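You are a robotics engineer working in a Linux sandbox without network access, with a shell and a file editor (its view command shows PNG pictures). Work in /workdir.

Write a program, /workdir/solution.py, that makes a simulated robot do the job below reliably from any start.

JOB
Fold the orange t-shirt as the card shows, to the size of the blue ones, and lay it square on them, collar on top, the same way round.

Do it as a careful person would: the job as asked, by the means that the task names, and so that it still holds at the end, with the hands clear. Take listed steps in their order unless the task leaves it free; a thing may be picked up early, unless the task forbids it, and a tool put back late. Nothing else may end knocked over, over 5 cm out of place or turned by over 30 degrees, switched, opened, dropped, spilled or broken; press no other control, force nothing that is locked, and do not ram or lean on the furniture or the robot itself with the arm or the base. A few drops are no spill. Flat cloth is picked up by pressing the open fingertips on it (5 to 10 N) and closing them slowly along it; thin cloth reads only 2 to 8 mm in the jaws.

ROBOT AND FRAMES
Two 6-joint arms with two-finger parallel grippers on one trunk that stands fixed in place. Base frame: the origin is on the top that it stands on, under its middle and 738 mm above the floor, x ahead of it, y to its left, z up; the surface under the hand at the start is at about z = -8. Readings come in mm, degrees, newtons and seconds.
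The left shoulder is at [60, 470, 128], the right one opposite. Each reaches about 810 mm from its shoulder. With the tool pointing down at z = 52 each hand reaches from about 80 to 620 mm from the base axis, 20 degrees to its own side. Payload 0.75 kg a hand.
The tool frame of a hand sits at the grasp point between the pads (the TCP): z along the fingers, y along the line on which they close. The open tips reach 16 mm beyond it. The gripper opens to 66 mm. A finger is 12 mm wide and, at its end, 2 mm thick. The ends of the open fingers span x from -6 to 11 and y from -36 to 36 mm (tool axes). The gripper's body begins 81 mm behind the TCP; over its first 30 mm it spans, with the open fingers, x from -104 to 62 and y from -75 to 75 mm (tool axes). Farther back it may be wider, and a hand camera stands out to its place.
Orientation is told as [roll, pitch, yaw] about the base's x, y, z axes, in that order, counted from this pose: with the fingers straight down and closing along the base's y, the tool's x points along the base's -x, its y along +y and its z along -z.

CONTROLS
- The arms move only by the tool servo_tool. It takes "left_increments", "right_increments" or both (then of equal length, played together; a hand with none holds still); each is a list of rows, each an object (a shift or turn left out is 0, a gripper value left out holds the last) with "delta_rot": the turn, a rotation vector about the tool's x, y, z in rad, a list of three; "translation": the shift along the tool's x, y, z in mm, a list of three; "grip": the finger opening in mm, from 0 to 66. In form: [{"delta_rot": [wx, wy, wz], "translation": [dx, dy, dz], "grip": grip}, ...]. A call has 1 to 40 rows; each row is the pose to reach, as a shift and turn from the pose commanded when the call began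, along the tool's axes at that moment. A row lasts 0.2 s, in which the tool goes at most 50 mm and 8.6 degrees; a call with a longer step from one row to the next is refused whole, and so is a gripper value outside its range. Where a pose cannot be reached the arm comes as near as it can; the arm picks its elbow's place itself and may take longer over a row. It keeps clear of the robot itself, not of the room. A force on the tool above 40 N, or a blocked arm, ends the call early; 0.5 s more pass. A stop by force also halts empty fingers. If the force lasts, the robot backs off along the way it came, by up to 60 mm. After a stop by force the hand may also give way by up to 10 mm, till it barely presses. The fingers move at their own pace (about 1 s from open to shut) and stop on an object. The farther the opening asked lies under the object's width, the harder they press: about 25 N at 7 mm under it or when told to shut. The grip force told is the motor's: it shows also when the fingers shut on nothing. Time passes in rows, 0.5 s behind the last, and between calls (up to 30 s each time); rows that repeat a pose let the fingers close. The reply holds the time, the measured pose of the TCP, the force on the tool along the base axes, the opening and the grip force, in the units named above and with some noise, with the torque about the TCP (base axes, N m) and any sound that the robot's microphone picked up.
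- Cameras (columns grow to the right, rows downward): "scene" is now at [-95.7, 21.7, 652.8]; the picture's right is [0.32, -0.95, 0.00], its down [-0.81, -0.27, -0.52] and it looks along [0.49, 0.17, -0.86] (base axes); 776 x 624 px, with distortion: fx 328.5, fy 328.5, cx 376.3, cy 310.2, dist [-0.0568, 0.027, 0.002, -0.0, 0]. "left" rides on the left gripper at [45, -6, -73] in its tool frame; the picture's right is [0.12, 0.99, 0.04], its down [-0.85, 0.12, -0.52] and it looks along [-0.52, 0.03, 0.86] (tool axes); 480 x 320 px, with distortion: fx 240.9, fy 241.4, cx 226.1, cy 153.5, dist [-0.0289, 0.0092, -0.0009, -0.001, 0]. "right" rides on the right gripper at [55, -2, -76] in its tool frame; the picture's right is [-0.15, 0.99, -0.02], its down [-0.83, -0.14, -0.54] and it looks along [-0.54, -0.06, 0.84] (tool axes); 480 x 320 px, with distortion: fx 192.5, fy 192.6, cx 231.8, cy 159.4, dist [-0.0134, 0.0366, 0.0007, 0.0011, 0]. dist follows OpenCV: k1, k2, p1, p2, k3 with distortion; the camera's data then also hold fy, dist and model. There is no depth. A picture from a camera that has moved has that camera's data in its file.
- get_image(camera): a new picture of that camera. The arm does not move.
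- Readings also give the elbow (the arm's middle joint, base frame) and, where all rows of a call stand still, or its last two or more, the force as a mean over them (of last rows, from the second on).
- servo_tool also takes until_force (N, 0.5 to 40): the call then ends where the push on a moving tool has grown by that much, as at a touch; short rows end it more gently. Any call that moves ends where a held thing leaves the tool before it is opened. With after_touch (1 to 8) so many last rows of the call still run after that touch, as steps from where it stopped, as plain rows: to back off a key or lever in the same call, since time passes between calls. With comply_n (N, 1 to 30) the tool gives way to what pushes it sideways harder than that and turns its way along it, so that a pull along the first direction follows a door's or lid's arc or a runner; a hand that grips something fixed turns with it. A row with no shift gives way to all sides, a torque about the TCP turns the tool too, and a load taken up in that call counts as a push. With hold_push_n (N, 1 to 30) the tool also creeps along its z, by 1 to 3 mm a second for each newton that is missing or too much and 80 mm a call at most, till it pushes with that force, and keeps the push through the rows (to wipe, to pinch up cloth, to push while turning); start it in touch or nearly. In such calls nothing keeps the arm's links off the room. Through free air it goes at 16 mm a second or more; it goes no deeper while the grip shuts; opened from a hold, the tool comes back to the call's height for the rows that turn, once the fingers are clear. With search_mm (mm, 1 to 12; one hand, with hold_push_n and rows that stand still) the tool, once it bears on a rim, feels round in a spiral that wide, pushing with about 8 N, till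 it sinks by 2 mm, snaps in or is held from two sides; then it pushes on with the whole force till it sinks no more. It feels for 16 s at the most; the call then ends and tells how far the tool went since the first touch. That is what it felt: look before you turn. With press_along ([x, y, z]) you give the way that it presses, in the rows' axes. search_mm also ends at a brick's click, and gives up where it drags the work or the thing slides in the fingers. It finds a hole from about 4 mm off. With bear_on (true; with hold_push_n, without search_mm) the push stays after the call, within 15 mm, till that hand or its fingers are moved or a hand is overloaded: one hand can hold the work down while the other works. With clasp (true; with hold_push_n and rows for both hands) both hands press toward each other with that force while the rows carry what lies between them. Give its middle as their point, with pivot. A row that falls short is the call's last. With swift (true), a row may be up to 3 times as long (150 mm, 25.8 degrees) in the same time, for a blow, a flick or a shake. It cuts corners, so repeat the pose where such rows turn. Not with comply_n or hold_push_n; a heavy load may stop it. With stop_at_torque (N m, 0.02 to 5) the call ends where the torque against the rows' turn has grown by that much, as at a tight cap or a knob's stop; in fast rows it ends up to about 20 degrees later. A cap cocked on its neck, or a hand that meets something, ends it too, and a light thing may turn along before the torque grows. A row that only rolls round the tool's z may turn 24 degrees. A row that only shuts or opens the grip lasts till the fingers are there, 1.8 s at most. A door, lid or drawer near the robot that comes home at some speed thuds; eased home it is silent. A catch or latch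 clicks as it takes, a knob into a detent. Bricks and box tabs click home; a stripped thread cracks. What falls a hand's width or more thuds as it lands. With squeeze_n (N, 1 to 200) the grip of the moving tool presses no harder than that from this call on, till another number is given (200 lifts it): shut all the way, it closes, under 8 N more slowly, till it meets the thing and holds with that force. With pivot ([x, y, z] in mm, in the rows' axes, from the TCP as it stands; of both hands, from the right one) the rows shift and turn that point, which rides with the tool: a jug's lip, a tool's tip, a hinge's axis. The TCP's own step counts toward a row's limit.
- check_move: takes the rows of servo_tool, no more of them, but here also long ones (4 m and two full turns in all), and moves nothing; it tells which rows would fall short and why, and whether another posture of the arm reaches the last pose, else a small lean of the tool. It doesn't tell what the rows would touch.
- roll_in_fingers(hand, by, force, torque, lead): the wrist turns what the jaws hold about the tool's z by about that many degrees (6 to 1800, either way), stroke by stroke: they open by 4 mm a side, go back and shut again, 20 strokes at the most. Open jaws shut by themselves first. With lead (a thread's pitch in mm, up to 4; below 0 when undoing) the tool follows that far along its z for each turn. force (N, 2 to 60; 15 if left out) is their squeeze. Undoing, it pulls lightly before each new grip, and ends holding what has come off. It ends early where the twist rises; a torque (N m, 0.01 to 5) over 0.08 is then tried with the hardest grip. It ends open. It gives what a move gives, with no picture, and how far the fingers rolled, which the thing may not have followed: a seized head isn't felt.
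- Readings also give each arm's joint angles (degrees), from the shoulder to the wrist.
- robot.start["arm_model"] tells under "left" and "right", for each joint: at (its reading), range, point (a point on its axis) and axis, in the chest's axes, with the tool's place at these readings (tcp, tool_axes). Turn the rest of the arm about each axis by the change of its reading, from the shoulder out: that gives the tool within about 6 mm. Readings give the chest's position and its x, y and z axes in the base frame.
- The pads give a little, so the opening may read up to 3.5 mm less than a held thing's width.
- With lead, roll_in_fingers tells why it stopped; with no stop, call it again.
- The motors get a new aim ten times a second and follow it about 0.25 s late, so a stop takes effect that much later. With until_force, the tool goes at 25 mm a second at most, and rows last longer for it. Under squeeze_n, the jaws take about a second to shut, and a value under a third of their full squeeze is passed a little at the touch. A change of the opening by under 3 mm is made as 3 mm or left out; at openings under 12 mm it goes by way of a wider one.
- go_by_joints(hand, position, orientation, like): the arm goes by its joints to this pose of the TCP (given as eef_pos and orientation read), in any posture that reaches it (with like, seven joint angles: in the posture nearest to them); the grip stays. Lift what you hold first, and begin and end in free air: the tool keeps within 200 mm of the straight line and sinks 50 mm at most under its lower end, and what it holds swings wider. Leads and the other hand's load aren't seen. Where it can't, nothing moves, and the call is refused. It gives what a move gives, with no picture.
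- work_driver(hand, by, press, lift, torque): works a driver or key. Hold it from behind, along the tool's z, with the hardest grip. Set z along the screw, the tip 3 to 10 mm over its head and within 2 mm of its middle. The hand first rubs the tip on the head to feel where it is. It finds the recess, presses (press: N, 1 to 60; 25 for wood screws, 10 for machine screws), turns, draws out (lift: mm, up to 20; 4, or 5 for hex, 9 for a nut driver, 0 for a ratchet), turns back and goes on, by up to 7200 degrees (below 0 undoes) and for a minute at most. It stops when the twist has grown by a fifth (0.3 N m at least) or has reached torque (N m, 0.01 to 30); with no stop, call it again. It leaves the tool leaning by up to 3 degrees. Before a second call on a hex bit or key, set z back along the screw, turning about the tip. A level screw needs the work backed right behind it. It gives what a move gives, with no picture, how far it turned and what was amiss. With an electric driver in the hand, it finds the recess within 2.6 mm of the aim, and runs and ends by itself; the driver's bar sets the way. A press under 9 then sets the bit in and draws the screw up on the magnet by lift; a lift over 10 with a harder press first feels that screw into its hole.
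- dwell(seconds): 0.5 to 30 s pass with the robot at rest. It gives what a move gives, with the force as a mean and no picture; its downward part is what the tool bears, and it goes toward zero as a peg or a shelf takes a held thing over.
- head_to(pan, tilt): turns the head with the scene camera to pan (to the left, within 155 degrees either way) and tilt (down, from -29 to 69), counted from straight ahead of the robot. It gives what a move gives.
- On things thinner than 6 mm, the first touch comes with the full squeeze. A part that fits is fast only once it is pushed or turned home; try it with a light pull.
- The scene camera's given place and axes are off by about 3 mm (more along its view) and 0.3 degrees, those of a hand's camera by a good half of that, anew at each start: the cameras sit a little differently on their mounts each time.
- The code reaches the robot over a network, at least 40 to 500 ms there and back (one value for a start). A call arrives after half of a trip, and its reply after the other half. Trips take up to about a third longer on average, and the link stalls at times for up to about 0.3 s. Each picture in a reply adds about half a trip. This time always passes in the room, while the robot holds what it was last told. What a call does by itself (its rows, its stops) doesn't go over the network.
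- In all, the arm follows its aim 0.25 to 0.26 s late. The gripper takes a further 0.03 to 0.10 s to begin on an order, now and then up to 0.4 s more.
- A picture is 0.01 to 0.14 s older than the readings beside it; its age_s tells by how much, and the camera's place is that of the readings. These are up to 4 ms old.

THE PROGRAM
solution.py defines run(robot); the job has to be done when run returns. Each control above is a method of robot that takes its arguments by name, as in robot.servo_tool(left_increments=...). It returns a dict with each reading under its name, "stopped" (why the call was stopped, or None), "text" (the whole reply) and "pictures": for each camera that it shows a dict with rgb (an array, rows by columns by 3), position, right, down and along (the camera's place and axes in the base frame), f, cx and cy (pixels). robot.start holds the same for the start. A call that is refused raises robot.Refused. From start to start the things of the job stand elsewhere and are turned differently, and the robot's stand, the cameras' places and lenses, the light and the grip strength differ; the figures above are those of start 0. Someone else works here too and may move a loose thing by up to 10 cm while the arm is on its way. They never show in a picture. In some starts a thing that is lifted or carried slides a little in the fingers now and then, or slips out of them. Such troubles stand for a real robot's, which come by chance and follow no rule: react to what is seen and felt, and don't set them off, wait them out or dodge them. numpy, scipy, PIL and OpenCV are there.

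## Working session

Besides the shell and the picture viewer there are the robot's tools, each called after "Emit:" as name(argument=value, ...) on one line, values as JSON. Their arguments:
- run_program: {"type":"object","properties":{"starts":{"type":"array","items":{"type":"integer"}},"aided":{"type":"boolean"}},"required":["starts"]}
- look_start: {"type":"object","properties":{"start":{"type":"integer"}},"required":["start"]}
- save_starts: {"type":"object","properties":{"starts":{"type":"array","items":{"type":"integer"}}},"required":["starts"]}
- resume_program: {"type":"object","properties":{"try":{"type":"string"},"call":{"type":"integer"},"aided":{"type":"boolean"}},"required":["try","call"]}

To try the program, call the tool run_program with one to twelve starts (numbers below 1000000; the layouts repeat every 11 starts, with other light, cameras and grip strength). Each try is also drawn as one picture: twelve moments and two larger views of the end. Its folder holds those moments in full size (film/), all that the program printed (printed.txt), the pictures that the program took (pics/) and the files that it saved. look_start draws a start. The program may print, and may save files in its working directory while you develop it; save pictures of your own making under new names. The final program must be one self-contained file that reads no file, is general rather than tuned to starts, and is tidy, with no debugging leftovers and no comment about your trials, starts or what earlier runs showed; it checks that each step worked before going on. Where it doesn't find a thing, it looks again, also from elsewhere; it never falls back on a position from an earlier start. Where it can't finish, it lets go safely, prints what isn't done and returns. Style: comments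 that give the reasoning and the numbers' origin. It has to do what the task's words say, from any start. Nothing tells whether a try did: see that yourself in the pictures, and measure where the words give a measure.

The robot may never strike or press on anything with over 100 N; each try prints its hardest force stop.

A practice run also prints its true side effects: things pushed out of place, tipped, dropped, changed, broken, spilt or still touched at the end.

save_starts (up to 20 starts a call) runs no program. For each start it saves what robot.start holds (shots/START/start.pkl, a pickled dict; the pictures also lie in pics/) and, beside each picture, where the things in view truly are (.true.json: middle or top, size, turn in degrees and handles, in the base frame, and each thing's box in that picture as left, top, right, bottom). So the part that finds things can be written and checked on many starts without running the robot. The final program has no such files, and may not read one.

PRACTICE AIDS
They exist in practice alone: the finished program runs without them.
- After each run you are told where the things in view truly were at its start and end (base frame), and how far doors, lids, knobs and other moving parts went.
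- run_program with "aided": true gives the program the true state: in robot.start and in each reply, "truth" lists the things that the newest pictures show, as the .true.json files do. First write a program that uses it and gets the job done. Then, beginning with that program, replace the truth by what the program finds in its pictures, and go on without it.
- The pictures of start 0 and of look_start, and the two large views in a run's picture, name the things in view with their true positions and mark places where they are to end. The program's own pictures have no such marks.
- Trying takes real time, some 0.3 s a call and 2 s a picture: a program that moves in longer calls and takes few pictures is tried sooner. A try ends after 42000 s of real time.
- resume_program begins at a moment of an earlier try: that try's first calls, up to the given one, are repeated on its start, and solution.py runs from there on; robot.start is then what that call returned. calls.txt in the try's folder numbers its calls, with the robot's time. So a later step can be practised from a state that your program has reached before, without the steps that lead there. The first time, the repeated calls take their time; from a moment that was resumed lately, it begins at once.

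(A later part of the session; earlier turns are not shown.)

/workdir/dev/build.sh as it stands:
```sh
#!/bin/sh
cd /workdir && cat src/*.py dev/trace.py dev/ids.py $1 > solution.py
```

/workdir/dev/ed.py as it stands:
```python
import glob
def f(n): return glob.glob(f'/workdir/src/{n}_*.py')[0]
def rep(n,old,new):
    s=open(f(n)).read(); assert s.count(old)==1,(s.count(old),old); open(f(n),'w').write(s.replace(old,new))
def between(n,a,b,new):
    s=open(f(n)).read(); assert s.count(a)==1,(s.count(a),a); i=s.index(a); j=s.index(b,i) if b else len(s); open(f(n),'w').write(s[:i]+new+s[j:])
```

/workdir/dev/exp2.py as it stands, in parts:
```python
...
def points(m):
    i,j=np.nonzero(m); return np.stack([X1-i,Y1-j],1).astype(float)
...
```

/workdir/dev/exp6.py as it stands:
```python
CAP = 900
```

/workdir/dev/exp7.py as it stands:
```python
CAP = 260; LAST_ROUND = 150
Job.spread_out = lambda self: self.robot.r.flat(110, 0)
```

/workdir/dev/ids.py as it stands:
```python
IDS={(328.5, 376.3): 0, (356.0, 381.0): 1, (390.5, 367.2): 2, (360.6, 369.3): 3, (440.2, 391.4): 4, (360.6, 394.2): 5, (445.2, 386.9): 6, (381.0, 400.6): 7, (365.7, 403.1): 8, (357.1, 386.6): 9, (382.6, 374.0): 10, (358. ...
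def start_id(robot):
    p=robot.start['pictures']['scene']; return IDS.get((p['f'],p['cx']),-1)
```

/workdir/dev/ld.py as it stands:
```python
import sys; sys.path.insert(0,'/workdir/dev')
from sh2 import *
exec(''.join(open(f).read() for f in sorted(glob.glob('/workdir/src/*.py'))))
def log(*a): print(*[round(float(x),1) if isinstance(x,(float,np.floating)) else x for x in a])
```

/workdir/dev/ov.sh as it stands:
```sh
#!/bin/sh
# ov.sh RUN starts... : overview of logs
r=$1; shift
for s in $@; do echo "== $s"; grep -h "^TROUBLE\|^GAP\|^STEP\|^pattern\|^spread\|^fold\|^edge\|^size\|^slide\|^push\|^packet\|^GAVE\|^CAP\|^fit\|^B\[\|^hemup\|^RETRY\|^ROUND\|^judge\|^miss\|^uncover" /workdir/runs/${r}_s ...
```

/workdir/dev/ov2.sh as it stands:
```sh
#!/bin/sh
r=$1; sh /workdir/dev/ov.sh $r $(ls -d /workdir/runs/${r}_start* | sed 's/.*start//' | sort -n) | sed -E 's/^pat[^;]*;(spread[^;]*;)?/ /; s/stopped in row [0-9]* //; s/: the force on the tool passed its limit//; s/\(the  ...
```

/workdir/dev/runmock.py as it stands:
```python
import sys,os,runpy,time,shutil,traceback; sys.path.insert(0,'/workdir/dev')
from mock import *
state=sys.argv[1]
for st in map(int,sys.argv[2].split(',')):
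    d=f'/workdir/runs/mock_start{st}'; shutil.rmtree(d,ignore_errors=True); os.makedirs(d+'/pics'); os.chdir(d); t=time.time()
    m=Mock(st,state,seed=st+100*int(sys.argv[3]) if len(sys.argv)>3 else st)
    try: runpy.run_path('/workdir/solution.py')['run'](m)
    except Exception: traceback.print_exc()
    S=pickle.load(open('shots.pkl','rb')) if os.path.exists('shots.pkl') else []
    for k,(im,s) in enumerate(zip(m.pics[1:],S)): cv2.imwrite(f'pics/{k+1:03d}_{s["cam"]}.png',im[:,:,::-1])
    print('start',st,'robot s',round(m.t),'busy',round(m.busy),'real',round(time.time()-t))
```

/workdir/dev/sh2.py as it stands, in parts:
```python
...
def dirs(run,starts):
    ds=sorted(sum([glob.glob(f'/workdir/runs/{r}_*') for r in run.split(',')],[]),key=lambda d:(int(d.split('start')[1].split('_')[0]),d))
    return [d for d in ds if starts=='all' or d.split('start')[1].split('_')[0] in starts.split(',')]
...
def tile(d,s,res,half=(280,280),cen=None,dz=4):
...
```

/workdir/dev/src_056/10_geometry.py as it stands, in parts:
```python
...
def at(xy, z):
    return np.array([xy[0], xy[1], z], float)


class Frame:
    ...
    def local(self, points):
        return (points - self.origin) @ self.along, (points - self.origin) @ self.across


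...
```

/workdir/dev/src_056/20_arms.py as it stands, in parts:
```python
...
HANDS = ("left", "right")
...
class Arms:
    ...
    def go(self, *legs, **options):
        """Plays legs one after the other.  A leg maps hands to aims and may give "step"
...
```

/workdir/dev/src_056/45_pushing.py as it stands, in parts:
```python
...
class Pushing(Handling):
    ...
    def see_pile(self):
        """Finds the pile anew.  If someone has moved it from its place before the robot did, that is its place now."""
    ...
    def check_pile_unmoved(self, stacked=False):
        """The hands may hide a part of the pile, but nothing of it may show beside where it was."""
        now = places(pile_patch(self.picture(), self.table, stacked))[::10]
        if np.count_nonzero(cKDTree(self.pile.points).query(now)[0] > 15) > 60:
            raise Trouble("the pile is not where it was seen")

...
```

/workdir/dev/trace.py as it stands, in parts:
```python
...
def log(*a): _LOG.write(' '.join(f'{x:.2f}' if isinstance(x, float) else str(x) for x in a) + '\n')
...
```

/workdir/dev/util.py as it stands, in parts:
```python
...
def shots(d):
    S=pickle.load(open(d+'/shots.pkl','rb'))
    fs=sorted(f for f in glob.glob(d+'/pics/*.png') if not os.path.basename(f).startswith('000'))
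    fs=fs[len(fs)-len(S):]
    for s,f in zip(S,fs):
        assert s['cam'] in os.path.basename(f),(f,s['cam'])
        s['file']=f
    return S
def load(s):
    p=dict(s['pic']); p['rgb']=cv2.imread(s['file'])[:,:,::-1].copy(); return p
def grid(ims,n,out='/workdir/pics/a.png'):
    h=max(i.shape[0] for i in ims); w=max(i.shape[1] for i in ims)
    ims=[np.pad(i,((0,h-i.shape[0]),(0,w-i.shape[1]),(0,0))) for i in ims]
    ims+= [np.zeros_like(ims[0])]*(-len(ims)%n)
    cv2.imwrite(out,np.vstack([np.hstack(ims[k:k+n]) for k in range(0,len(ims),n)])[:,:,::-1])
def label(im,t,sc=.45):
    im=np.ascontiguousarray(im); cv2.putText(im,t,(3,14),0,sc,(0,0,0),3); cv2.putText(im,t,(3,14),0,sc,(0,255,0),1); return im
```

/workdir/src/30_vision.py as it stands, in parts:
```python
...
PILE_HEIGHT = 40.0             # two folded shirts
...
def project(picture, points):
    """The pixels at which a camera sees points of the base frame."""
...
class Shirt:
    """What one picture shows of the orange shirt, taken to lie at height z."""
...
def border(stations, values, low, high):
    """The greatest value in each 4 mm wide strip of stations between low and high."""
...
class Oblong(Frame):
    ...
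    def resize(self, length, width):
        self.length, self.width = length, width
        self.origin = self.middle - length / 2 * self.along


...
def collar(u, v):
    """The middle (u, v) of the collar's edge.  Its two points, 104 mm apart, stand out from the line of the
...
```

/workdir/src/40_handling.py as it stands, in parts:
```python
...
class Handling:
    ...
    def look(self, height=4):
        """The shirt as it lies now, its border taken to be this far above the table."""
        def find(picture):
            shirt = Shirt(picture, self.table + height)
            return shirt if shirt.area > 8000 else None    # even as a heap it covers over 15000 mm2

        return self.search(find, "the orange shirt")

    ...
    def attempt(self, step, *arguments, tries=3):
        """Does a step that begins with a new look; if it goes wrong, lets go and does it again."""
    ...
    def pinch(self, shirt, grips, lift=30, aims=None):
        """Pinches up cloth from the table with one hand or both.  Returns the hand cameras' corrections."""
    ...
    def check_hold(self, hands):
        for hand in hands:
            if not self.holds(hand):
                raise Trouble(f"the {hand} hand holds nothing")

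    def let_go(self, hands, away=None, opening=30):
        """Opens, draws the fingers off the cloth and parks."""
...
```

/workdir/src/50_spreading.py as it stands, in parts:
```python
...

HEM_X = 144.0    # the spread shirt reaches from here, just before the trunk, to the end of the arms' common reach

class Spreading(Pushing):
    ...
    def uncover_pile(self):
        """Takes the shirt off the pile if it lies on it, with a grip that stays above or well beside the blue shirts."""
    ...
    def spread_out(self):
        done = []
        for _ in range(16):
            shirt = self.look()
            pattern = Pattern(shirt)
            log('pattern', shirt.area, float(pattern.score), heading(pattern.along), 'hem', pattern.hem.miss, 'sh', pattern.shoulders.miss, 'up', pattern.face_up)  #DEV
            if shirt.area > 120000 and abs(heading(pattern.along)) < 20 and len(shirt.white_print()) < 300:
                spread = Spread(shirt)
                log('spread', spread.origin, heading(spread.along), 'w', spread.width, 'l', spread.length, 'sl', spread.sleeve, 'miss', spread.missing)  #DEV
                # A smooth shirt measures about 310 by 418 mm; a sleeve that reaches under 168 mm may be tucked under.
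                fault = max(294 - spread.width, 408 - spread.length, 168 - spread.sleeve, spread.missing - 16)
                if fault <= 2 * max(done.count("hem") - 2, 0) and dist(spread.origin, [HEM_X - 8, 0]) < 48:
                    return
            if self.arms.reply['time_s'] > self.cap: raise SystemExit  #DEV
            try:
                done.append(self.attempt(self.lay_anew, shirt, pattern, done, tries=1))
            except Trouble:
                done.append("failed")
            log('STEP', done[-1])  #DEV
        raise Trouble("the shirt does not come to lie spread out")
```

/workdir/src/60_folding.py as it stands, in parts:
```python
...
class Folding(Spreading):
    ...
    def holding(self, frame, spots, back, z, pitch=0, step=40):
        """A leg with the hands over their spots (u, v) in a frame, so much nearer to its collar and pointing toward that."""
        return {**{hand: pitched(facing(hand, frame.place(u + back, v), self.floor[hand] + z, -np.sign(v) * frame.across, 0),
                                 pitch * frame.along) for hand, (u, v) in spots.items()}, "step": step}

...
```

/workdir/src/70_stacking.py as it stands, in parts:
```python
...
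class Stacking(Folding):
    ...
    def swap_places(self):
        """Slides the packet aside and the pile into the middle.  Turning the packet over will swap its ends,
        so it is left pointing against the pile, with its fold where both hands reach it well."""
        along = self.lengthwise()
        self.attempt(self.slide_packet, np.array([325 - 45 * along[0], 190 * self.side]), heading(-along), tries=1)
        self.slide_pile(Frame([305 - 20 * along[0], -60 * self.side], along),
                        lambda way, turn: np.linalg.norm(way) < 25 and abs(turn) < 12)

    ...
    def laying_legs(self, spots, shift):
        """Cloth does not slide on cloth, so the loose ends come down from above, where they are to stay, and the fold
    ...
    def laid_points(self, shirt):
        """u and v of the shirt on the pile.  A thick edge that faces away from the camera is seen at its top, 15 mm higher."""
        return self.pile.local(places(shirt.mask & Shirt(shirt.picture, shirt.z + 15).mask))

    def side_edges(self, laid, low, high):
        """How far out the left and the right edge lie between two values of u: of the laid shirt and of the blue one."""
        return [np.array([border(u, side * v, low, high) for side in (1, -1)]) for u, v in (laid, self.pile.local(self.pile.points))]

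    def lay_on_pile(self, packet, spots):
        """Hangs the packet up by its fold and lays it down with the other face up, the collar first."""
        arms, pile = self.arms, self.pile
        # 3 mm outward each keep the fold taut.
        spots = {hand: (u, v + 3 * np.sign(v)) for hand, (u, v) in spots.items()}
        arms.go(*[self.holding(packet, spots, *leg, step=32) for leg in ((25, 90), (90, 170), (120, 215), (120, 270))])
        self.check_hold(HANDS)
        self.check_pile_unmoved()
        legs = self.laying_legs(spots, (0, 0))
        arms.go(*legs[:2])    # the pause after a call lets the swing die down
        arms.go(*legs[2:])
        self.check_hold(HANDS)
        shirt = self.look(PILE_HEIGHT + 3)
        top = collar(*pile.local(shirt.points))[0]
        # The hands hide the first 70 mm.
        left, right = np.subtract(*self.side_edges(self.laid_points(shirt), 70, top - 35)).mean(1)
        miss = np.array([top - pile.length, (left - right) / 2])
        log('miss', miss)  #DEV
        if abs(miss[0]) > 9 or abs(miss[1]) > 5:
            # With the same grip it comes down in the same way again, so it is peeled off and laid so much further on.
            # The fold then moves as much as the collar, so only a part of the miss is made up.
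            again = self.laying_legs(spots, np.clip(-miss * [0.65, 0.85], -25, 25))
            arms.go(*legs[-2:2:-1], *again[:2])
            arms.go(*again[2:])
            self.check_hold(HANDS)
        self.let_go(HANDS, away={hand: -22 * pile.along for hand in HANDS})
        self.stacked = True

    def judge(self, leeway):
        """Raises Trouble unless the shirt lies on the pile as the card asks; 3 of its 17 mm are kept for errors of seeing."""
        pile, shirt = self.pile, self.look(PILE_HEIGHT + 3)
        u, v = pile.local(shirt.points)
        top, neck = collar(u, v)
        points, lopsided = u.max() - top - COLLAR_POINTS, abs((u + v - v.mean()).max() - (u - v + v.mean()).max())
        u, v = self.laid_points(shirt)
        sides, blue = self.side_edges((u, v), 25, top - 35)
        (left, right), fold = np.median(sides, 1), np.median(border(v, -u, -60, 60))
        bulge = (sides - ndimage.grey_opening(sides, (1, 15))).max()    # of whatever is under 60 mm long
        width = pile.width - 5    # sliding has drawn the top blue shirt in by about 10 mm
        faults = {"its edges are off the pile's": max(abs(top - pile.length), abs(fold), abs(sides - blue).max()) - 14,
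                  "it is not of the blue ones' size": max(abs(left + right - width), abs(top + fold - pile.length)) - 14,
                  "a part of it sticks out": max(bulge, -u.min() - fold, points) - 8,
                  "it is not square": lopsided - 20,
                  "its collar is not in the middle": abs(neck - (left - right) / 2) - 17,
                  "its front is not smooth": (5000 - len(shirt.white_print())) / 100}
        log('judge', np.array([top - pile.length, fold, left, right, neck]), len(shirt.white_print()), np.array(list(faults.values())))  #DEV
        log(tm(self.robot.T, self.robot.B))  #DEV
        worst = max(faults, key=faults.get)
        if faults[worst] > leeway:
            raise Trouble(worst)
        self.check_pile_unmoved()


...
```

```bash
cd /workdir && cat > /tmp/e.py <<'E'
exec(open('/workdir/dev/ed.py').read())
between(70,"    def lay_on_pile(","    def judge(",'''    def laying_miss(self):
        """By how much (u, v) the shirt lies off the pile while the hands still hold it; they may hide its first 70 mm."""
        pile, shirt = self.pile, self.look(PILE_HEIGHT + 3)
        top, (u, v) = collar(*pile.local(shirt.points))[0], self.laid_points(shirt)
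        left, right = np.subtract(*self.side_edges((u, v), 70, top - 35)).mean(1)
        fold = np.quantile(border(v, -u, -60, 60), 0.8) + 9    # let go, it sinks that much further out
        log('miss', np.array([top - pile.length, fold, (left - right) / 2]))  #DEV
        return np.array([top - pile.length - (fold if fold > -25 else 0), left - right]) / 2

    def lay_on_pile(self, packet, spots):
        """Hangs the packet up by its fold and lays it down with the other face up, the collar first."""
        arms = self.arms
        # 3 mm outward each keep the fold taut.
        spots = {hand: (u, v + 3 * np.sign(v)) for hand, (u, v) in spots.items()}
        arms.go(*[self.holding(packet, spots, *leg, step=32) for leg in ((25, 90), (90, 170), (120, 215), (120, 270))])
        self.check_hold(HANDS)
        self.check_pile_unmoved()
        shift, peeling = np.zeros(2), []
        for allowed in (5.5, 8, np.inf):
            legs = self.laying_legs(spots, shift)
            arms.go(*peeling, *legs[:2])    # the pause after a call lets the swing die down
            arms.go(*legs[2:])
            self.check_hold(HANDS)
            miss = self.laying_miss()
            if abs(miss).max() < allowed:
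                break
            # With the same grip it comes down in the same way again, so it is peeled off and laid that much further on.
            shift, peeling = np.clip(shift - 0.9 * miss, -28, 28), legs[-2:2:-1]
        self.let_go(HANDS, away={hand: -22 * self.pile.along for hand in HANDS})
        self.stacked = True

''')
rep(70,'''        width = pile.width - 5    # sliding has drawn the top blue shirt in by about 10 mm
        faults = {"its edges are off the pile's": max(abs(top - pile.length), abs(fold), abs(sides - blue).max()) - 14,
                  "it is not of the blue ones' size": max(abs(left + right - width), abs(top + fold - pile.length)) - 14,''',
'''        # Sliding draws the upper half of the top blue shirt in by 5 mm a side; the mean of both halves counts.
        aside, width = abs(sides - blue - 2.5).max(), pile.width - 5
        faults = {"its edges are off the pile's": max(abs(top - pile.length), abs(fold), aside) - 14,
                  "it is not of the blue ones' size": max(abs(left + right - width), abs(top + fold - pile.length)) - 14,''')
E
python3 /tmp/e.py; sh dev/build.sh dev/exp7.py && timeout 500 python3 dev/runmock.py down 0,6,2 2>&1 | tail -9 | cut -c1-150; grep -hE 'GAP|TROUB|RETRY|^miss|judge \[' runs/mock_start[062]/log.txt | cut -c1-120 | head -20; cat dev/res.py dev/b15.py
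```

```text
Not done: the orange shirt does not lie neatly on the pile: its front is not smooth.
Not done: the pile is not back in its place as it should be: the orange shirt has been rumpled on the way.
start 0 robot s 344 busy 93 real 17
Not done: the orange shirt does not lie neatly on the pile: its front is not smooth.
Not done: the pile is not back in its place as it should be: the orange shirt has been rumpled on the way.
start 6 robot s 417 busy 109 real 21
Not done: the orange shirt does not lie neatly on the pile: its edges are off the pile's.
Not done: the pile is not back in its place as it should be: the orange shirt has been rumpled on the way.
start 2 robot s 332 busy 92 real 18
RETRY it is folded to 150 by 233 mm, with 10 mm sticking out
miss [-20.3   0.6   4.3]
miss [-17.3  -9.3  -0. ]
judge [-17.3 -21.3  72.2  73.8  -2. ] 0 [ 14.5  24.5  -0.1  -9.6 -15.8  50. ]
RETRY its front is not smooth
miss [-20.2   0.7  -2.6]
miss [-19.7  -9.1   0.9]
judge [-19.7 -19.3  70.2  71.8  -2. ] 436 [ 15.5  25.    2.8  -6.6 -15.8  45.6]
RETRY its front is not smooth
RETRY it is folded to 143 by 427 mm, with 11 mm sticking out
miss [ 29.4 -21.   -4.3]
miss [-17.6   2.5   2. ]
miss [-23.2  -5.5  -2.4]
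judge [-23.2 -18.6  74.2  79.8  -6. ] 0 [ 13.5  27.9  -0.6   0.4 -13.8  50. ]
RETRY its front is not smooth
miss [-23.7 -10.6  -0.2]
miss [-19.3 -16.6  -4.4]
judge [-19.3 -30.9  69.8  76.6   2. ] 0 [ 66.5  36.2  -2.5 -19.5 -11.6  50. ]
RETRY its edges are off the pile's
miss [ -8.2 -17.4  -3.2]
# res.py TRY CALL body.py : builds solution.py that restores the job state of that moment and runs body(job, robot)
import sys,pickle,glob,numpy as np
tr,call,body=sys.argv[1],int(sys.argv[2]),sys.argv[3]
S=pickle.load(open(f'/workdir/runs/{tr}/shots.pkl','rb'))
s=min(S,key=lambda s:abs(s['n']-call)); assert s['n']==call,[x['n'] for x in S]
def plain(v):
    if isinstance(v,dict): return {k:plain(x) for k,x in v.items()}
    return v.tolist() if hasattr(v,'tolist') else v
src=''.join(open(f).read() for f in sorted(glob.glob('/workdir/src/*.py'))+['/workdir/dev/trace.py',body])
src+=f'''
def run(robot):
    robot = Spy(robot); robot.n = {call}; job = robot.job = Job(robot)
    vars(job).update({plain(s['job'])!r})
    job.arms.aim = {{h: np.array(v) for h, v in {plain(s['st'])!r}.items()}}; job.arms.unsure = set()
    if type(robot.r).__name__ == 'Mock': robot.r.restore(job, tool_pose)
    mock_hooks(job, robot); job.cap = 1e9
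    try: body(job, robot)
    except Trouble as e: log('TROUBLE', e); robot.snap()
'''
open('/workdir/solution.py','w').write(src)
def body(self, robot):
    self.see_pile(); self.pile.resize(213,179.5); self.handled=True
    self.fold(20)
    self.swap_places()
    self.lay_on_pile(*self.attempt(self.take_packet, 20, tries=2))
    try: self.judge(0)
    except Trouble as e: log('RETRY',e)
    self.uncover_pile()
    self.clear_table()
```

```bash
cd /workdir && cat > dev/b16.py <<'E'
def body(self, robot):
    self.see_pile(); self.pile.resize(213,180)
    self.fold(20)
    self.swap_places()
    self.lay_on_pile(*self.attempt(self.take_packet, 20, tries=2))
    try: self.judge(0)
    except Trouble as e: log('RETRY',e)
    self.uncover_pile()
E
python3 dev/res.py 056_start65 64 dev/b16.py
```

```text
(no output)
```

Emit:
resume_program(try="056_start65", call=64, aided=true)

```text
start 65: the program ran to its end; ended at 271 s after 77 calls; force stops 0; side effects: cp pile was pushed out of place; picture: runs/057_start65/film.png
truly, at the start (base frame, mm): orange t-shirt middle [298.0, -19.0, 26.0], its own corners (two of the hem, then the upper outer ends) [[311.0, 31.0, -1.0], [315.0, -35.0, -2.0], [330.0, -101.0, -2.0], [252.0, 41.0, -2.0]], the middle of its top edge [291.0, -75.0, 19.0], 20% lying open; folded blue t-shirt middle [422.0, 362.0, 27.0]; folded blue t-shirt middle [414.0, 362.0, 7.0]
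truly, at the end (base frame, mm): orange t-shirt middle [347.0, -285.0, 21.0], its own corners (two of the hem, then the upper outer ends) [[282.0, -194.0, 1.0], [283.0, -110.0, 14.0], [364.0, -304.0, -2.0], [315.0, -252.0, 40.0]], the middle of its top edge [382.0, -358.0, -1.0], 30% lying open; folded blue t-shirt middle [320.0, 60.0, 24.0]; folded blue t-shirt middle [317.0, 67.0, 6.0]
```

```bash
cd /workdir; d=$(ls -d runs/057*); grep -vE '^[0-9]+ t=|^press' $d/log.txt | cut -c1-170; python3 dev/pin.py 057 | cut -c1-120; cat > /tmp/v.py <<'E'
exec(open('/workdir/dev/ld.py').read())
d=dirs('057','all')[0]
S=[s for s in shots(d) if (s['cam']=='scene' and 'unmoved' not in s['tag'] and 'see_pile' not in s['tag'] and 'miss' not in s['tag']) or 'take_packet.pinch.corr' in s['tag']]
S=S[1:4]+S[5:9]+S[-1:]
grid([tile(d,{**s,'tag':''},1.75,(250,250)) for s in S],4)
E
python3 /tmp/v.py
```

```text
pile [325.  388.5] -175.56 172.80 210.90
   note [-8. -7.] [473.7 258.9]
   note [-4.  6.] [157.  148.9]
fold 150.07 71.12 0.00 -81.00
edge [146.6  -4.7] 3.21 [65.2 66.4]
   note [-5.  1.] [ 487.5 -225.3]
   note [-8.  2.] [ 154.3 -155.1]
fold 145.00 71.68 0.00 81.00
size [344.6   2.5] 1.50 w 147.13 l 430.45 beyond 9.29
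   note [-1.2 -0. ] [136.9  51.8]
   note [-2.9 -0.1] [131.9 -50.4]
hemup [29.8 54.7] [ 22.2 -47.3] -2.09
size [486.4   5.7] 7.28 w 162.62 l 215.30 beyond 7.18
slide [486.3   5.8] 7.41 162.75 215.40 -> [ 370. -190.] -0.00
pile [325.  388.3] -175.60 172.72 210.76
drag left [   0.  -328.3] -4.40
pile [326.5  62.6] 176.00 170.63 209.41
size [ 362.  -185.6] 1.85 w 165.20 l 214.15 beyond 4.58
   note [-2.1 -0.1] [ 267.9 -134. ]
   note [4.8 0.2] [ 259.7 -239.5]
miss [-1.2 -1.  -2.2]
judge [ 0.9  0.1 86.  87.5  2. ] 6073 [  0.5 -12.5   1.8 -15.8 -14.3 -10.7]
B[(-4,68),(4,-68),(201,-78),(221,78)] O[(10,81),(23,-69),(192,106),(217,-72)] neck(213,23) hem[(205,44),(192,-38)] sl[(146,69),(141,-54)] top48
RETRY a part of it sticks out
uncover 3552 0 53.00
TROUBLE put_aside the right hand holds nothing
uncover 3536 0 49.50
65 67 fold_side l [468 252   3   0  -2] Fh 4 Fp [14] z 0.2 pr [ 0.4  0.9 -5.2] op 2.5
65 67 fold_side r [156 158  49  13  15] Fh 5 Fp [12] z 1.9 pr [ 0.8  2.7 -8.4] op 3.1
65 76 fold_side l [ 148 -153  -42   15  -14] Fh 2 Fp [12] z -0.2 pr [ 0.5  3.  -4.4] op 2.2
65 76 fold_side r [ 484 -224    3    0    2] Fh 4 Fp [12] z -1.5 pr [ 0.8  3.5 -4.1] op 2.2
65 86 fold_hem_ l [136  52 -89   5 -28] Fh 5 Fp [21] z 6.0 pr [ 0.4 -5.6 -1.2] op 3.1
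65 86 fold_hem_ r [130 -51  92   3  29] Fh 4 Fp [20] z 3.8 pr [ 0.4 -4.6 -2.1] op 2.5
65 116 take_pack l [ 268 -134  -88    8  -29] Fh 5 Fp [10, 16] z 8.3 pr [ 0.8 -0.6 -9.3] op 6.2
65 116 take_pack r [ 266 -236   92    6   30] Fh 4 Fp [9, 10] z 7.1 pr [ 0.2  4.7 -7.9] op 6.5
```

View /workdir/pics/a.png

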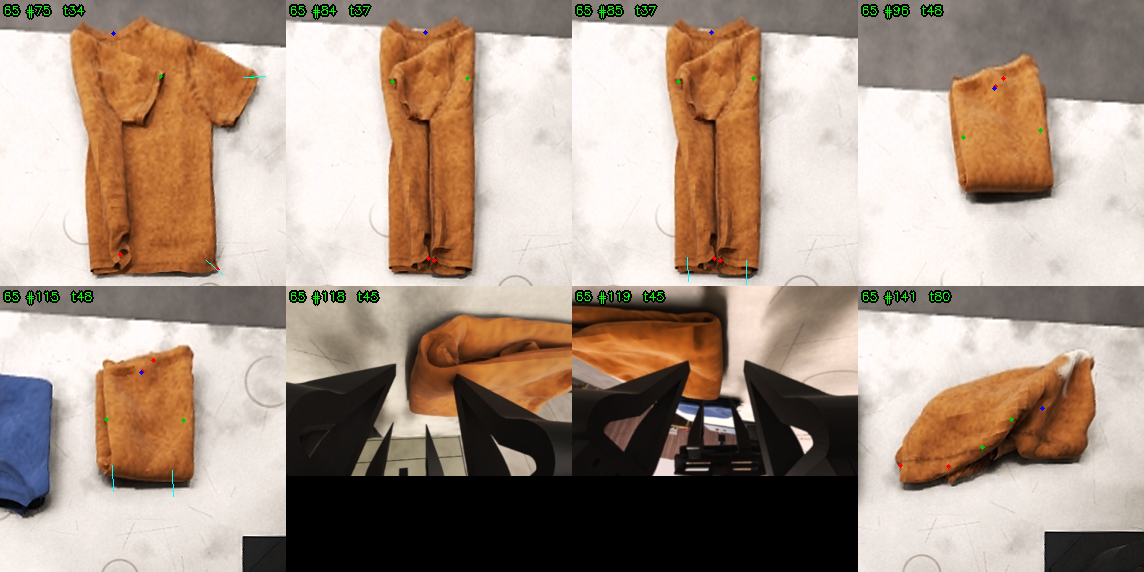

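```bash
cd /workdir && cat > /tmp/v.py <<'E'
exec(open('/workdir/dev/ld.py').read())
ims=[]
for run,st,n in (('056','65',70),('057','65',70),('056','64',80)):
    d=dirs(run,st)[0]; S=[s for s in shots(d) if s['n']>=n]
    s=[s for s in S if s['cam']=='scene'][0]; p=load(s); c=project(p,[330,30,0])
    a=cv2.resize(cv2.getRectSubPix(p['rgb'],(160,190),(float(c[0]),float(c[1]))),None,fx=3,fy=3,interpolation=cv2.INTER_CUBIC)
    h=[s for s in S if s['cam']=='left'][0]
    ims.append(np.vstack([a,load(h)['rgb'][:200]]))
cv2.imwrite('/workdir/pics/a.png',np.hstack(ims)[...,::-1])
E
python3 /tmp/v.py;  grep -h '^spread' runs/056_start*/log.txt | sed -E 's/spread \[ *//' | awk '{printf "%d ",$1}'
```

```text
130 135 133 130 122 127 121 112 132 112 137 99 100 104 124 124 119 147 105 125 134 134 125 148 133 123 117 118 128 128 137 134 
```

View /workdir/pics/a.png

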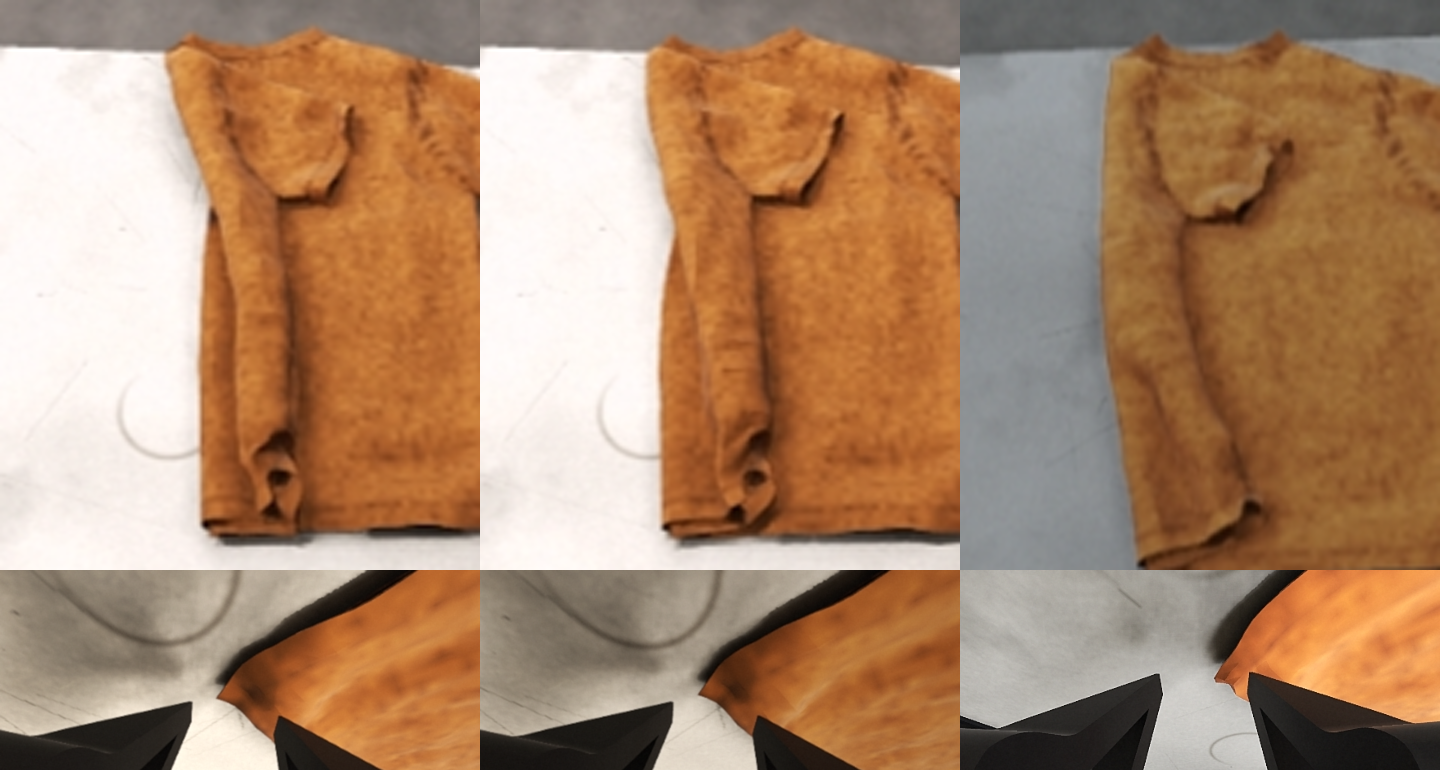

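```bash
cd /workdir && python3 - <<'E'
exec(open('/workdir/dev/ed.py').read())
rep(50,"HEM_X = 144.0 ","HEM_X = 138.0 ")
rep(50,"[HEM_X - 8, 0]","[HEM_X - 5, 0]")
E
cp -r src dev/src_058; echo 'CAP = 620' > dev/exp6.py; sh dev/build.sh dev/exp6.py
```

```text
(no output)
```

Emit:
run_program(starts=[69,70,71,72,73,74,75,76,77,78,79,80], aided=true)

```text
start 69: the program ran to its end; ended at 662 s after 381 calls; force stops 1, the hardest at 49 N; side effects: none; picture: runs/058_start69/film.png
truly, at the start (base frame, mm): orange t-shirt middle [327.0, -115.0, 22.0], its own corners (two of the hem, then the upper outer ends) [[343.0, -65.0, -5.0], [344.0, -131.0, -6.0], [356.0, -198.0, -6.0], [284.0, -52.0, -6.0]], the middle of its top edge [318.0, -171.0, 15.0], 20% lying open; folded blue t-shirt middle [337.0, 285.0, 23.0]; folded blue t-shirt middle [329.0, 287.0, 3.0]
truly, at the end (base frame, mm): orange t-shirt middle [349.0, 274.0, 40.0], its own corners (two of the hem, then the upper outer ends) [[284.0, 188.0, 39.0], [233.0, 248.0, 40.0], [341.0, 211.0, 49.0], [322.0, 216.0, 40.0]], the middle of its top edge [262.0, 220.0, 38.0], 25% lying open; folded blue t-shirt middle [342.0, 273.0, 19.0]; folded blue t-shirt middle [333.0, 274.0, 2.0]

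start 70: the program ran to its end; ended at 623 s after 300 calls; force stops 0; side effects: cp pile was pushed out of place; picture: runs/058_start70/film.png
truly, at the start (base frame, mm): orange t-shirt middle [270.0, 207.0, 26.0], its own corners (two of the hem, then the upper outer ends) [[267.0, 156.0, -1.0], [251.0, 219.0, -2.0], [224.0, 282.0, -2.0], [327.0, 157.0, -2.0]], the middle of its top edge [267.0, 264.0, 19.0], 20% lying open; clothes peg box middle [752.0, -453.0, 47.0], turned -96.0 degrees; folding card middle [681.0, 172.0, 130.0], turned -85.0 degrees; folded blue t-shirt middle [133.0, -166.0, 27.0]; folded blue t-shirt middle [140.0, -170.0, 7.0]
truly, at the end (base frame, mm): orange t-shirt middle [215.0, -59.0, 15.0], its own corners (two of the hem, then the upper outer ends) [[289.0, 125.0, -1.0], [143.0, 86.0, 15.0], [255.0, -89.0, 36.0], [267.0, -114.0, -1.0]], the middle of its top edge [184.0, -213.0, 6.0], 41% lying open; folded blue t-shirt middle [314.0, -372.0, 26.0]; folded blue t-shirt middle [318.0, -374.0, 7.0]

start 71: the program ran to its end; ended at 636 s after 271 calls; force stops 1, the hardest at 53 N; side effects: cp pile was pushed out of place; picture: runs/058_start71/film.png
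truly, at the start (base frame, mm): orange t-shirt middle [314.0, -116.0, 19.0], its own corners (two of the hem, then the upper outer ends) [[317.0, -65.0, -8.0], [334.0, -128.0, -9.0], [362.0, -190.0, -8.0], [257.0, -67.0, -8.0]], the middle of its top edge [318.0, -173.0, 12.0], 21% lying open; folded blue t-shirt middle [357.0, 276.0, 20.0]; folded blue t-shirt middle [356.0, 284.0, 0.0]
truly, at the end (base frame, mm): orange t-shirt middle [284.0, 18.0, 0.0], its own corners (two of the hem, then the upper outer ends) [[347.0, -197.0, 8.0], [190.0, -173.0, -8.0], [183.0, 108.0, 27.0], [517.0, 65.0, -1.0]], the middle of its top edge [296.0, 198.0, -8.0], 72% lying open; folded blue t-shirt middle [322.0, 367.0, 19.0]; folded blue t-shirt middle [319.0, 368.0, 0.0]

start 72: the program ran to its end; ended at 585 s after 294 calls; force stops 0; side effects: none; picture: runs/058_start72/film.png
truly, at the start (base frame, mm): orange t-shirt middle [270.0, 3.0, 24.0], its own corners (two of the hem, then the upper outer ends) [[277.0, 54.0, -3.0], [289.0, -11.0, -4.0], [312.0, -75.0, -3.0], [217.0, 57.0, -3.0]], the middle of its top edge [270.0, -54.0, 17.0], 20% lying open; folded blue t-shirt middle [293.0, 385.0, 25.0]; folded blue t-shirt middle [287.0, 390.0, 5.0]
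truly, at the end (base frame, mm): orange t-shirt middle [311.0, 372.0, 44.0], its own corners (two of the hem, then the upper outer ends) [[200.0, 283.0, 43.0], [211.0, 404.0, 44.0], [288.0, 330.0, 39.0], [262.0, 401.0, 42.0]], the middle of its top edge [202.0, 361.0, 43.0], 27% lying open; folded blue t-shirt middle [305.0, 367.0, 22.0]; folded blue t-shirt middle [297.0, 375.0, 4.0]

start 73: the program ran to its end; ended at 339 s after 173 calls; force stops 0; side effects: none; picture: runs/058_start73/film.png
truly, at the start (base frame, mm): orange t-shirt middle [252.0, 54.0, 23.0], its own corners (two of the hem, then the upper outer ends) [[249.0, 2.0, -5.0], [232.0, 66.0, -5.0], [205.0, 128.0, -5.0], [309.0, 4.0, -5.0]], the middle of its top edge [248.0, 111.0, 16.0], 20% lying open; folded blue t-shirt middle [310.0, -434.0, 24.0]; folded blue t-shirt middle [318.0, -436.0, 4.0]; folding card middle [693.0, -21.0, 127.0], turned -84.0 degrees
truly, at the end (base frame, mm): orange t-shirt middle [303.0, -429.0, 48.0], its own corners (two of the hem, then the upper outer ends) [[366.0, -354.0, 33.0], [394.0, -432.0, 49.0], [322.0, -377.0, 59.0], [336.0, -445.0, 55.0]], the middle of its top edge [399.0, -374.0, 35.0], 25% lying open; folded blue t-shirt middle [321.0, -412.0, 19.0]; folded blue t-shirt middle [332.0, -416.0, 2.0]; flower pot middle [636.0, 605.0, 40.0], turned -32.0 degrees

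start 74: the program ran to its end; ended at 334 s after 173 calls; force stops 0; side effects: none; picture: runs/058_start74/film.png
truly, at the start (base frame, mm): orange t-shirt middle [264.0, 207.0, 28.0], its own corners (two of the hem, then the upper outer ends) [[238.0, 163.0, 0.0], [252.0, 227.0, 0.0], [256.0, 295.0, 0.0], [292.0, 137.0, 0.0]], the middle of its top edge [286.0, 260.0, 21.0], 20% lying open; clothes peg box middle [742.0, -438.0, 49.0], turned -97.0 degrees; folded blue t-shirt middle [187.0, -200.0, 29.0]; folded blue t-shirt middle [191.0, -207.0, 9.0]
truly, at the end (base frame, mm): orange t-shirt middle [176.0, -193.0, 48.0], its own corners (two of the hem, then the upper outer ends) [[296.0, -174.0, 42.0], [267.0, -251.0, 51.0], [225.0, -176.0, 50.0], [193.0, -248.0, 46.0]], the middle of its top edge [282.0, -211.0, 45.0], 25% lying open; folded blue t-shirt middle [192.0, -193.0, 24.0]; folded blue t-shirt middle [194.0, -200.0, 7.0]

start 75: the program ran to its end; ended at 446 s after 216 calls; force stops 0; side effects: none; picture: runs/058_start75/film.png
truly, at the start (base frame, mm): orange t-shirt middle [308.0, -261.0, 26.0], its own corners (two of the hem, then the upper outer ends) [[343.0, -223.0, -2.0], [316.0, -283.0, -2.0], [297.0, -349.0, -2.0], [296.0, -186.0, -2.0]], the middle of its top edge [275.0, -307.0, 19.0], 20% lying open; folded blue t-shirt middle [266.0, 216.0, 27.0]; folded blue t-shirt middle [258.0, 213.0, 7.0]
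truly, at the end (base frame, mm): orange t-shirt middle [263.0, 211.0, 44.0], its own corners (two of the hem, then the upper outer ends) [[250.0, 93.0, 42.0], [141.0, 169.0, 40.0], [231.0, 209.0, 42.0], [193.0, 214.0, 46.0]], the middle of its top edge [193.0, 130.0, 40.0], 27% lying open; folded blue t-shirt middle [266.0, 202.0, 23.0]; folded blue t-shirt middle [256.0, 198.0, 5.0]

start 76: the program ran to its end; ended at 725 s after 369 calls; force stops 0; side effects: none; picture: runs/058_start76/film.png
truly, at the start (base frame, mm): orange t-shirt middle [298.0, -19.0, 26.0], its own corners (two of the hem, then the upper outer ends) [[311.0, 31.0, -1.0], [315.0, -35.0, -2.0], [330.0, -101.0, -2.0], [252.0, 41.0, -2.0]], the middle of its top edge [291.0, -75.0, 19.0], 20% lying open; folded blue t-shirt middle [422.0, 362.0, 27.0]; folded blue t-shirt middle [414.0, 362.0, 7.0]
truly, at the end (base frame, mm): orange t-shirt middle [438.0, 382.0, 44.0], its own corners (two of the hem, then the upper outer ends) [[375.0, 286.0, 36.0], [318.0, 383.0, 43.0], [418.0, 343.0, 50.0], [406.0, 326.0, 47.0]], the middle of its top edge [345.0, 329.0, 39.0], 25% lying open; folded blue t-shirt middle [431.0, 378.0, 22.0]; folded blue t-shirt middle [425.0, 380.0, 5.0]

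start 77: the program ran to its end; ended at 695 s after 359 calls; force stops 0; side effects: none; picture: runs/058_start77/film.png
truly, at the start (base frame, mm): orange t-shirt middle [190.0, 219.0, 20.0], its own corners (two of the hem, then the upper outer ends) [[198.0, 168.0, -7.0], [168.0, 226.0, -7.0], [128.0, 282.0, -7.0], [256.0, 182.0, -7.0]], the middle of its top edge [175.0, 274.0, 13.0], 20% lying open; folded blue t-shirt middle [224.0, -185.0, 21.0]; folded blue t-shirt middle [230.0, -190.0, 1.0]; clothes peg box middle [790.0, -413.0, 42.0], turned -90.0 degrees; folding card middle [648.0, 192.0, 124.0], turned -81.0 degrees
truly, at the end (base frame, mm): orange t-shirt middle [214.0, -187.0, 39.0], its own corners (two of the hem, then the upper outer ends) [[313.0, -111.0, 38.0], [324.0, -242.0, 34.0], [252.0, -191.0, 42.0], [249.0, -156.0, 37.0]], the middle of its top edge [316.0, -180.0, 29.0], 24% lying open; folded blue t-shirt middle [226.0, -190.0, 16.0]; folded blue t-shirt middle [232.0, -195.0, -1.0]
Not done: the pile is not back in its place as it should be: the orange shirt has been rumpled on the way.

start 78: the program ran to its end; ended at 346 s after 170 calls; force stops 0; side effects: none; picture: runs/058_start78/film.png
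truly, at the start (base frame, mm): orange t-shirt middle [172.0, 118.0, 26.0], its own corners (two of the hem, then the upper outer ends) [[178.0, 66.0, -1.0], [150.0, 126.0, -2.0], [113.0, 183.0, -2.0], [237.0, 78.0, -2.0]], the middle of its top edge [159.0, 173.0, 19.0], 20% lying open; folded blue t-shirt middle [262.0, -213.0, 27.0]; folded blue t-shirt middle [269.0, -219.0, 7.0]; clothes peg box middle [763.0, -483.0, 47.0], turned -94.0 degrees; folding card middle [672.0, 124.0, 130.0], turned -85.0 degrees
truly, at the end (base frame, mm): orange t-shirt middle [251.0, -230.0, 49.0], its own corners (two of the hem, then the upper outer ends) [[331.0, -186.0, 47.0], [323.0, -257.0, 41.0], [322.0, -240.0, 64.0], [288.0, -275.0, 55.0]], the middle of its top edge [350.0, -201.0, 32.0], 25% lying open; folded blue t-shirt middle [278.0, -221.0, 21.0]; folded blue t-shirt middle [286.0, -225.0, 5.0]

start 79: the program ran to its end; ended at 646 s after 326 calls; force stops 0; side effects: cp pile was pushed out of place; picture: runs/058_start79/film.png
truly, at the start (base frame, mm): orange t-shirt middle [322.0, -84.0, 22.0], its own corners (two of the hem, then the upper outer ends) [[342.0, -37.0, -5.0], [336.0, -102.0, -6.0], [341.0, -170.0, -6.0], [286.0, -18.0, -6.0]], the middle of its top edge [306.0, -139.0, 15.0], 20% lying open; folded blue t-shirt middle [297.0, 303.0, 23.0]; folded blue t-shirt middle [289.0, 306.0, 3.0]
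truly, at the end (base frame, mm): orange t-shirt middle [322.0, -268.0, 9.0], its own corners (two of the hem, then the upper outer ends) [[323.0, -176.0, -3.0], [317.0, -105.0, 6.0], [277.0, -250.0, 25.0], [383.0, -260.0, -6.0]], the middle of its top edge [298.0, -354.0, -4.0], 37% lying open; folded blue t-shirt middle [317.0, 378.0, 19.0]; folded blue t-shirt middle [310.0, 381.0, 1.0]

start 80: the program ran to its end; ended at 761 s after 329 calls; force stops 0; side effects: cp pile was pushed out of place; picture: runs/058_start80/film.png
truly, at the start (base frame, mm): orange t-shirt middle [327.0, -115.0, 22.0], its own corners (two of the hem, then the upper outer ends) [[343.0, -65.0, -5.0], [344.0, -131.0, -6.0], [356.0, -198.0, -6.0], [284.0, -52.0, -6.0]], the middle of its top edge [318.0, -171.0, 15.0], 20% lying open; folded blue t-shirt middle [337.0, 285.0, 23.0]; folded blue t-shirt middle [329.0, 287.0, 3.0]
truly, at the end (base frame, mm): orange t-shirt middle [338.0, -276.0, 13.0], its own corners (two of the hem, then the upper outer ends) [[252.0, -212.0, 0.0], [301.0, -159.0, -6.0], [327.0, -227.0, 30.0], [275.0, -275.0, 3.0]], the middle of its top edge [306.0, -333.0, 38.0], 34% lying open; folded blue t-shirt middle [314.0, 374.0, 19.0]; folded blue t-shirt middle [308.0, 379.0, 1.0]
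```

```bash
cd /workdir; sh dev/ov2.sh 058 2400 | sed -E 's/ hem\[[^]]*\]//g'
```

```text
== 69 ROUND 0 14 0 heap diagonal sideways hem size 7 w 176 l 426 b6;RETRY it is folded to 177 by 426 mm, with 7 mm sticking out;ROUND 1 182 0 shoulders hem shoulders hem hem size -4 w 168 l 442 b4;size 2 w 181 l 208 b2;RETRY it is folded to 181 by 209 mm, with 3 mm sticking out;ROUND 2 371 0 !lay_anew r-empty;failed heap diagonal sideways !lay_anew r-empty;failed hem size -0 w 156 l 428 b2;size 1 w 157 l 215 b6 size 1 w 161 l 212 b4;!eased right;miss [-5 6 -3];miss [-5 -0 1];judge [-4 -0 88 85 -2 ] 5212 [-2 -9 -5 -11 -13 -2];neck(210,3) top48;neck(207,14) top48; 
== 70 ROUND 0 12 0 heap diagonal diagonal sideways hem size 4 w 154 l 425 b10;size 15 w 176 l 208 b17;RETRY it is folded to 177 by 208 mm, with 17 mm sticking out;ROUND 1 288 0 heap diagonal shoulders hem size -1 w 166 l 431 b4;size 1 w 178 l 205 b9;RETRY it is folded to 178 by 205 mm, with 9 mm sticking out;ROUND 2 490 0 heap diagonal diagonal CAP; 
== 71 ROUND 0 18 0 heap diagonal diagonal !lay_anew r-empty;failed hem hem size -3 w 170 l 432 b9;RETRY it is folded to 170 by 432 mm, with 10 mm sticking out;ROUND 1 329 0 shoulders hem hem hem !lay_anew r-empty;failed !eased right;hem hem diagonal shoulders CAP; 
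== 72 ROUND 0 13 0 heap diagonal diagonal shoulders hem size 3 w 157 l 431 b10;size 8 w 178 l 197 b5;RETRY it is folded to 178 by 197 mm, with 5 mm sticking out;ROUND 1 262 0 heap diagonal shoulders hem hem size 6 w 169 l 437 b4;size 7 w 172 l 214 b8 size 3 w 174 l 212 b6;miss [-0 -2 5];miss [-2 -2 1];judge [0 -8 93 93 -6 ] 5971 [-4 -0 -3 -4 -11 -9];neck(215,-1) top47;neck(215,7) top46; 
== 73 ROUND 0 15 0 heap diagonal shoulders hem size 3 w 159 l 438 b8;size 6 w 174 l 197 b5 size 174 w 172 l 218 b4;miss [-4 -72 0];judge [-6 11 89 91 -2 ] 6221 [-2 -6 -3 -16 -16 -12];neck(200,3) top50;neck(194,5) top51; 
== 74 ROUND 0 13 0 heap diagonal shoulders hem size 7 w 158 l 430 b5;size 8 w 165 l 217 b4 size 173 w 165 l 228 b3;miss [1 -5 7];miss [2 -5 -1];judge [1 -2 87 92 -2 ] 5341 [-8 -9 -2 -18 -16 -3];neck(204,2) top48;neck(199,16) top50; 
== 75 ROUND 0 13 0 heap diagonal diagonal hem sideways hem size 2 w 166 l 427 b3;size 5 w 168 l 211 b4 size 4 w 172 l 210 b2;miss [3 -6 -1];judge [4 -10 89 93 -10 ] 6173 [-3 -6 -3 -17 -8 -11];neck(213,-16) top43;neck(210,-5) top42; 
== 76 ROUND 0 13 0 heap diagonal sideways hem size 1 w 167 l 418 b4;size -0 w 161 l 207 b12 size 1 w 169 l 209 b8;miss [5 -8 -2];miss [4 -4 0];judge [5 -9 98 101 -2 ] 5352 [3 8 -5 -8 -16 -3];neck(206,28) top43;RETRY it is not of the blue ones' size;ROUND 1 293 0;uncover 3643 0 53 diagonal diagonal diagonal shoulders hem size -4 w 161 l 434 b5;size -0 w 168 l 206 b3;size 4 w 169 l 210 b4;miss [4 -8 -8];miss [-0 -4 0];judge [0 -11 90 83 -2 ] 5536 [-2 -2 -3 -4 -11 -5];neck(209,7) top48;neck(209,5) top47; 
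== 77 ROUND 0 13 0 heap diagonal shoulders hem hem hem size -2 w 165 l 427 b6;size 5 w 181 l 194 b3;RETRY it is folded to 181 by 195 mm, with 4 mm sticking out;ROUND 1 272 0 heap diagonal diagonal diagonal hem sideways hem size 0 w 151 l 422 b4;size -0 w 156 l 203 b4 size 167 w 162 l 213 b1;miss [-18 -1 -1];miss [-8 -81 3];judge [-7 -3 86 81 6 ] 5807 [-2 -3 -5 -11 -13 -8];neck(203,8) top44;neck(199,8) top45; 
== 78 ROUND 0 13 0 heap diagonal shoulders hem size 3 w 163 l 432 b8;size 5 w 170 l 201 b4 size 167 w 175 l 212 b7;miss [-9 -83 0];judge [-8 10 85 88 14 ] 6496 [-3 -11 -5 -7 -1 -15 ];neck(199,21) top52;neck(182,12) top54; 
== 79 ROUND 0 15 0 heap diagonal !lay_anew r-empty;failed hem size 5 w 157 l 417 b8;size 4 w 166 l 208 b4 size 6 w 170 l 206 b5;miss [15 -14 -5];miss [9 -0 8];miss [10 4 1 ];judge [10 -9 107 107 -10 ] 5170 [25 28 -2 -7 -6 -1];neck(208,6) top41;RETRY it is not of the blue ones' size;ROUND 1 294 0;uncover 3554 0 53;!put_aside r-empty;uncover 3554 0 49 diagonal sideways shoulders hem size 0 w 157 l 429 b8;size 3 w 171 l 204 b1;size 3 w 176 l 202 b3;miss [7 -5 -1];miss [4 0 -1];judge [7 -12 93 93 2 ] 4857 [4 -0 6 -6 -15 1];neck(220,14) top47;RETRY a part of it sticks out;ROUND 2 612 0;uncover 3455 0 53 CAP; 
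== 80 ROUND 0 17 0 heap diagonal sideways !lay_anew r-empty;failed hem size 3 w 172 l 428 b1;RETRY it is folded to 173 by 429 mm, with 2 mm sticking out;ROUND 1 249 0 diagonal diagonal shoulders hem hem hem !fold_right_side l-empty;size 1 w 164 l 423 b3;size 5 w 167 l 218 b3 size 2 w 170 l 215 b4;miss [-4 7 -6];miss [3 0 2];judge [5 -5 87 79 -2 ] 5655 [0 -7 -1 -19 -11 -6];neck(218,0) top50;RETRY its edges are off the pile's;ROUND 2 680 0;uncover 3611 0 53;!put_aside r-empty;uncover 3597 0 49;!put_aside r-empty;uncover 3584 0 46;!put_aside r-empty;uncover 3547 0 42 CAP; 
```

```bash
cd /workdir && cat > dev/fin.py <<'E'
# judged (accepted) state and end state, raw scene crops
exec(open('/workdir/dev/ld.py').read())
ims=[]
for d in dirs(sys.argv[1],sys.argv[2]):
    S=[s for s in shots(d) if s['cam']=='scene']
    if not any('put_pile_back' in s['tag'] for s in S[-2:]): continue
    j=[s for s in S if s['tag'].endswith('judge.search')][-1]
    for s in (j,S[-1]):
        p=load(s); c=at(Shirt(p,s['z']+45).points.mean(0),s['z']+35); q=project(p,c); r=int(165*p['f']/((c-p['position'])@p['along']))
        im=cv2.resize(cv2.getRectSubPix(p['rgb'],(2*r,2*r),(float(q[0]),float(q[1]))),(250,250),interpolation=cv2.INTER_CUBIC)
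        ims.append(label(im,d.split('start')[1]+f" #{s['n']}",.45))
grid(ims,int(sys.argv[3]))
E
python3 dev/fin.py 056,058 all 6
```

```text
(no output)
```

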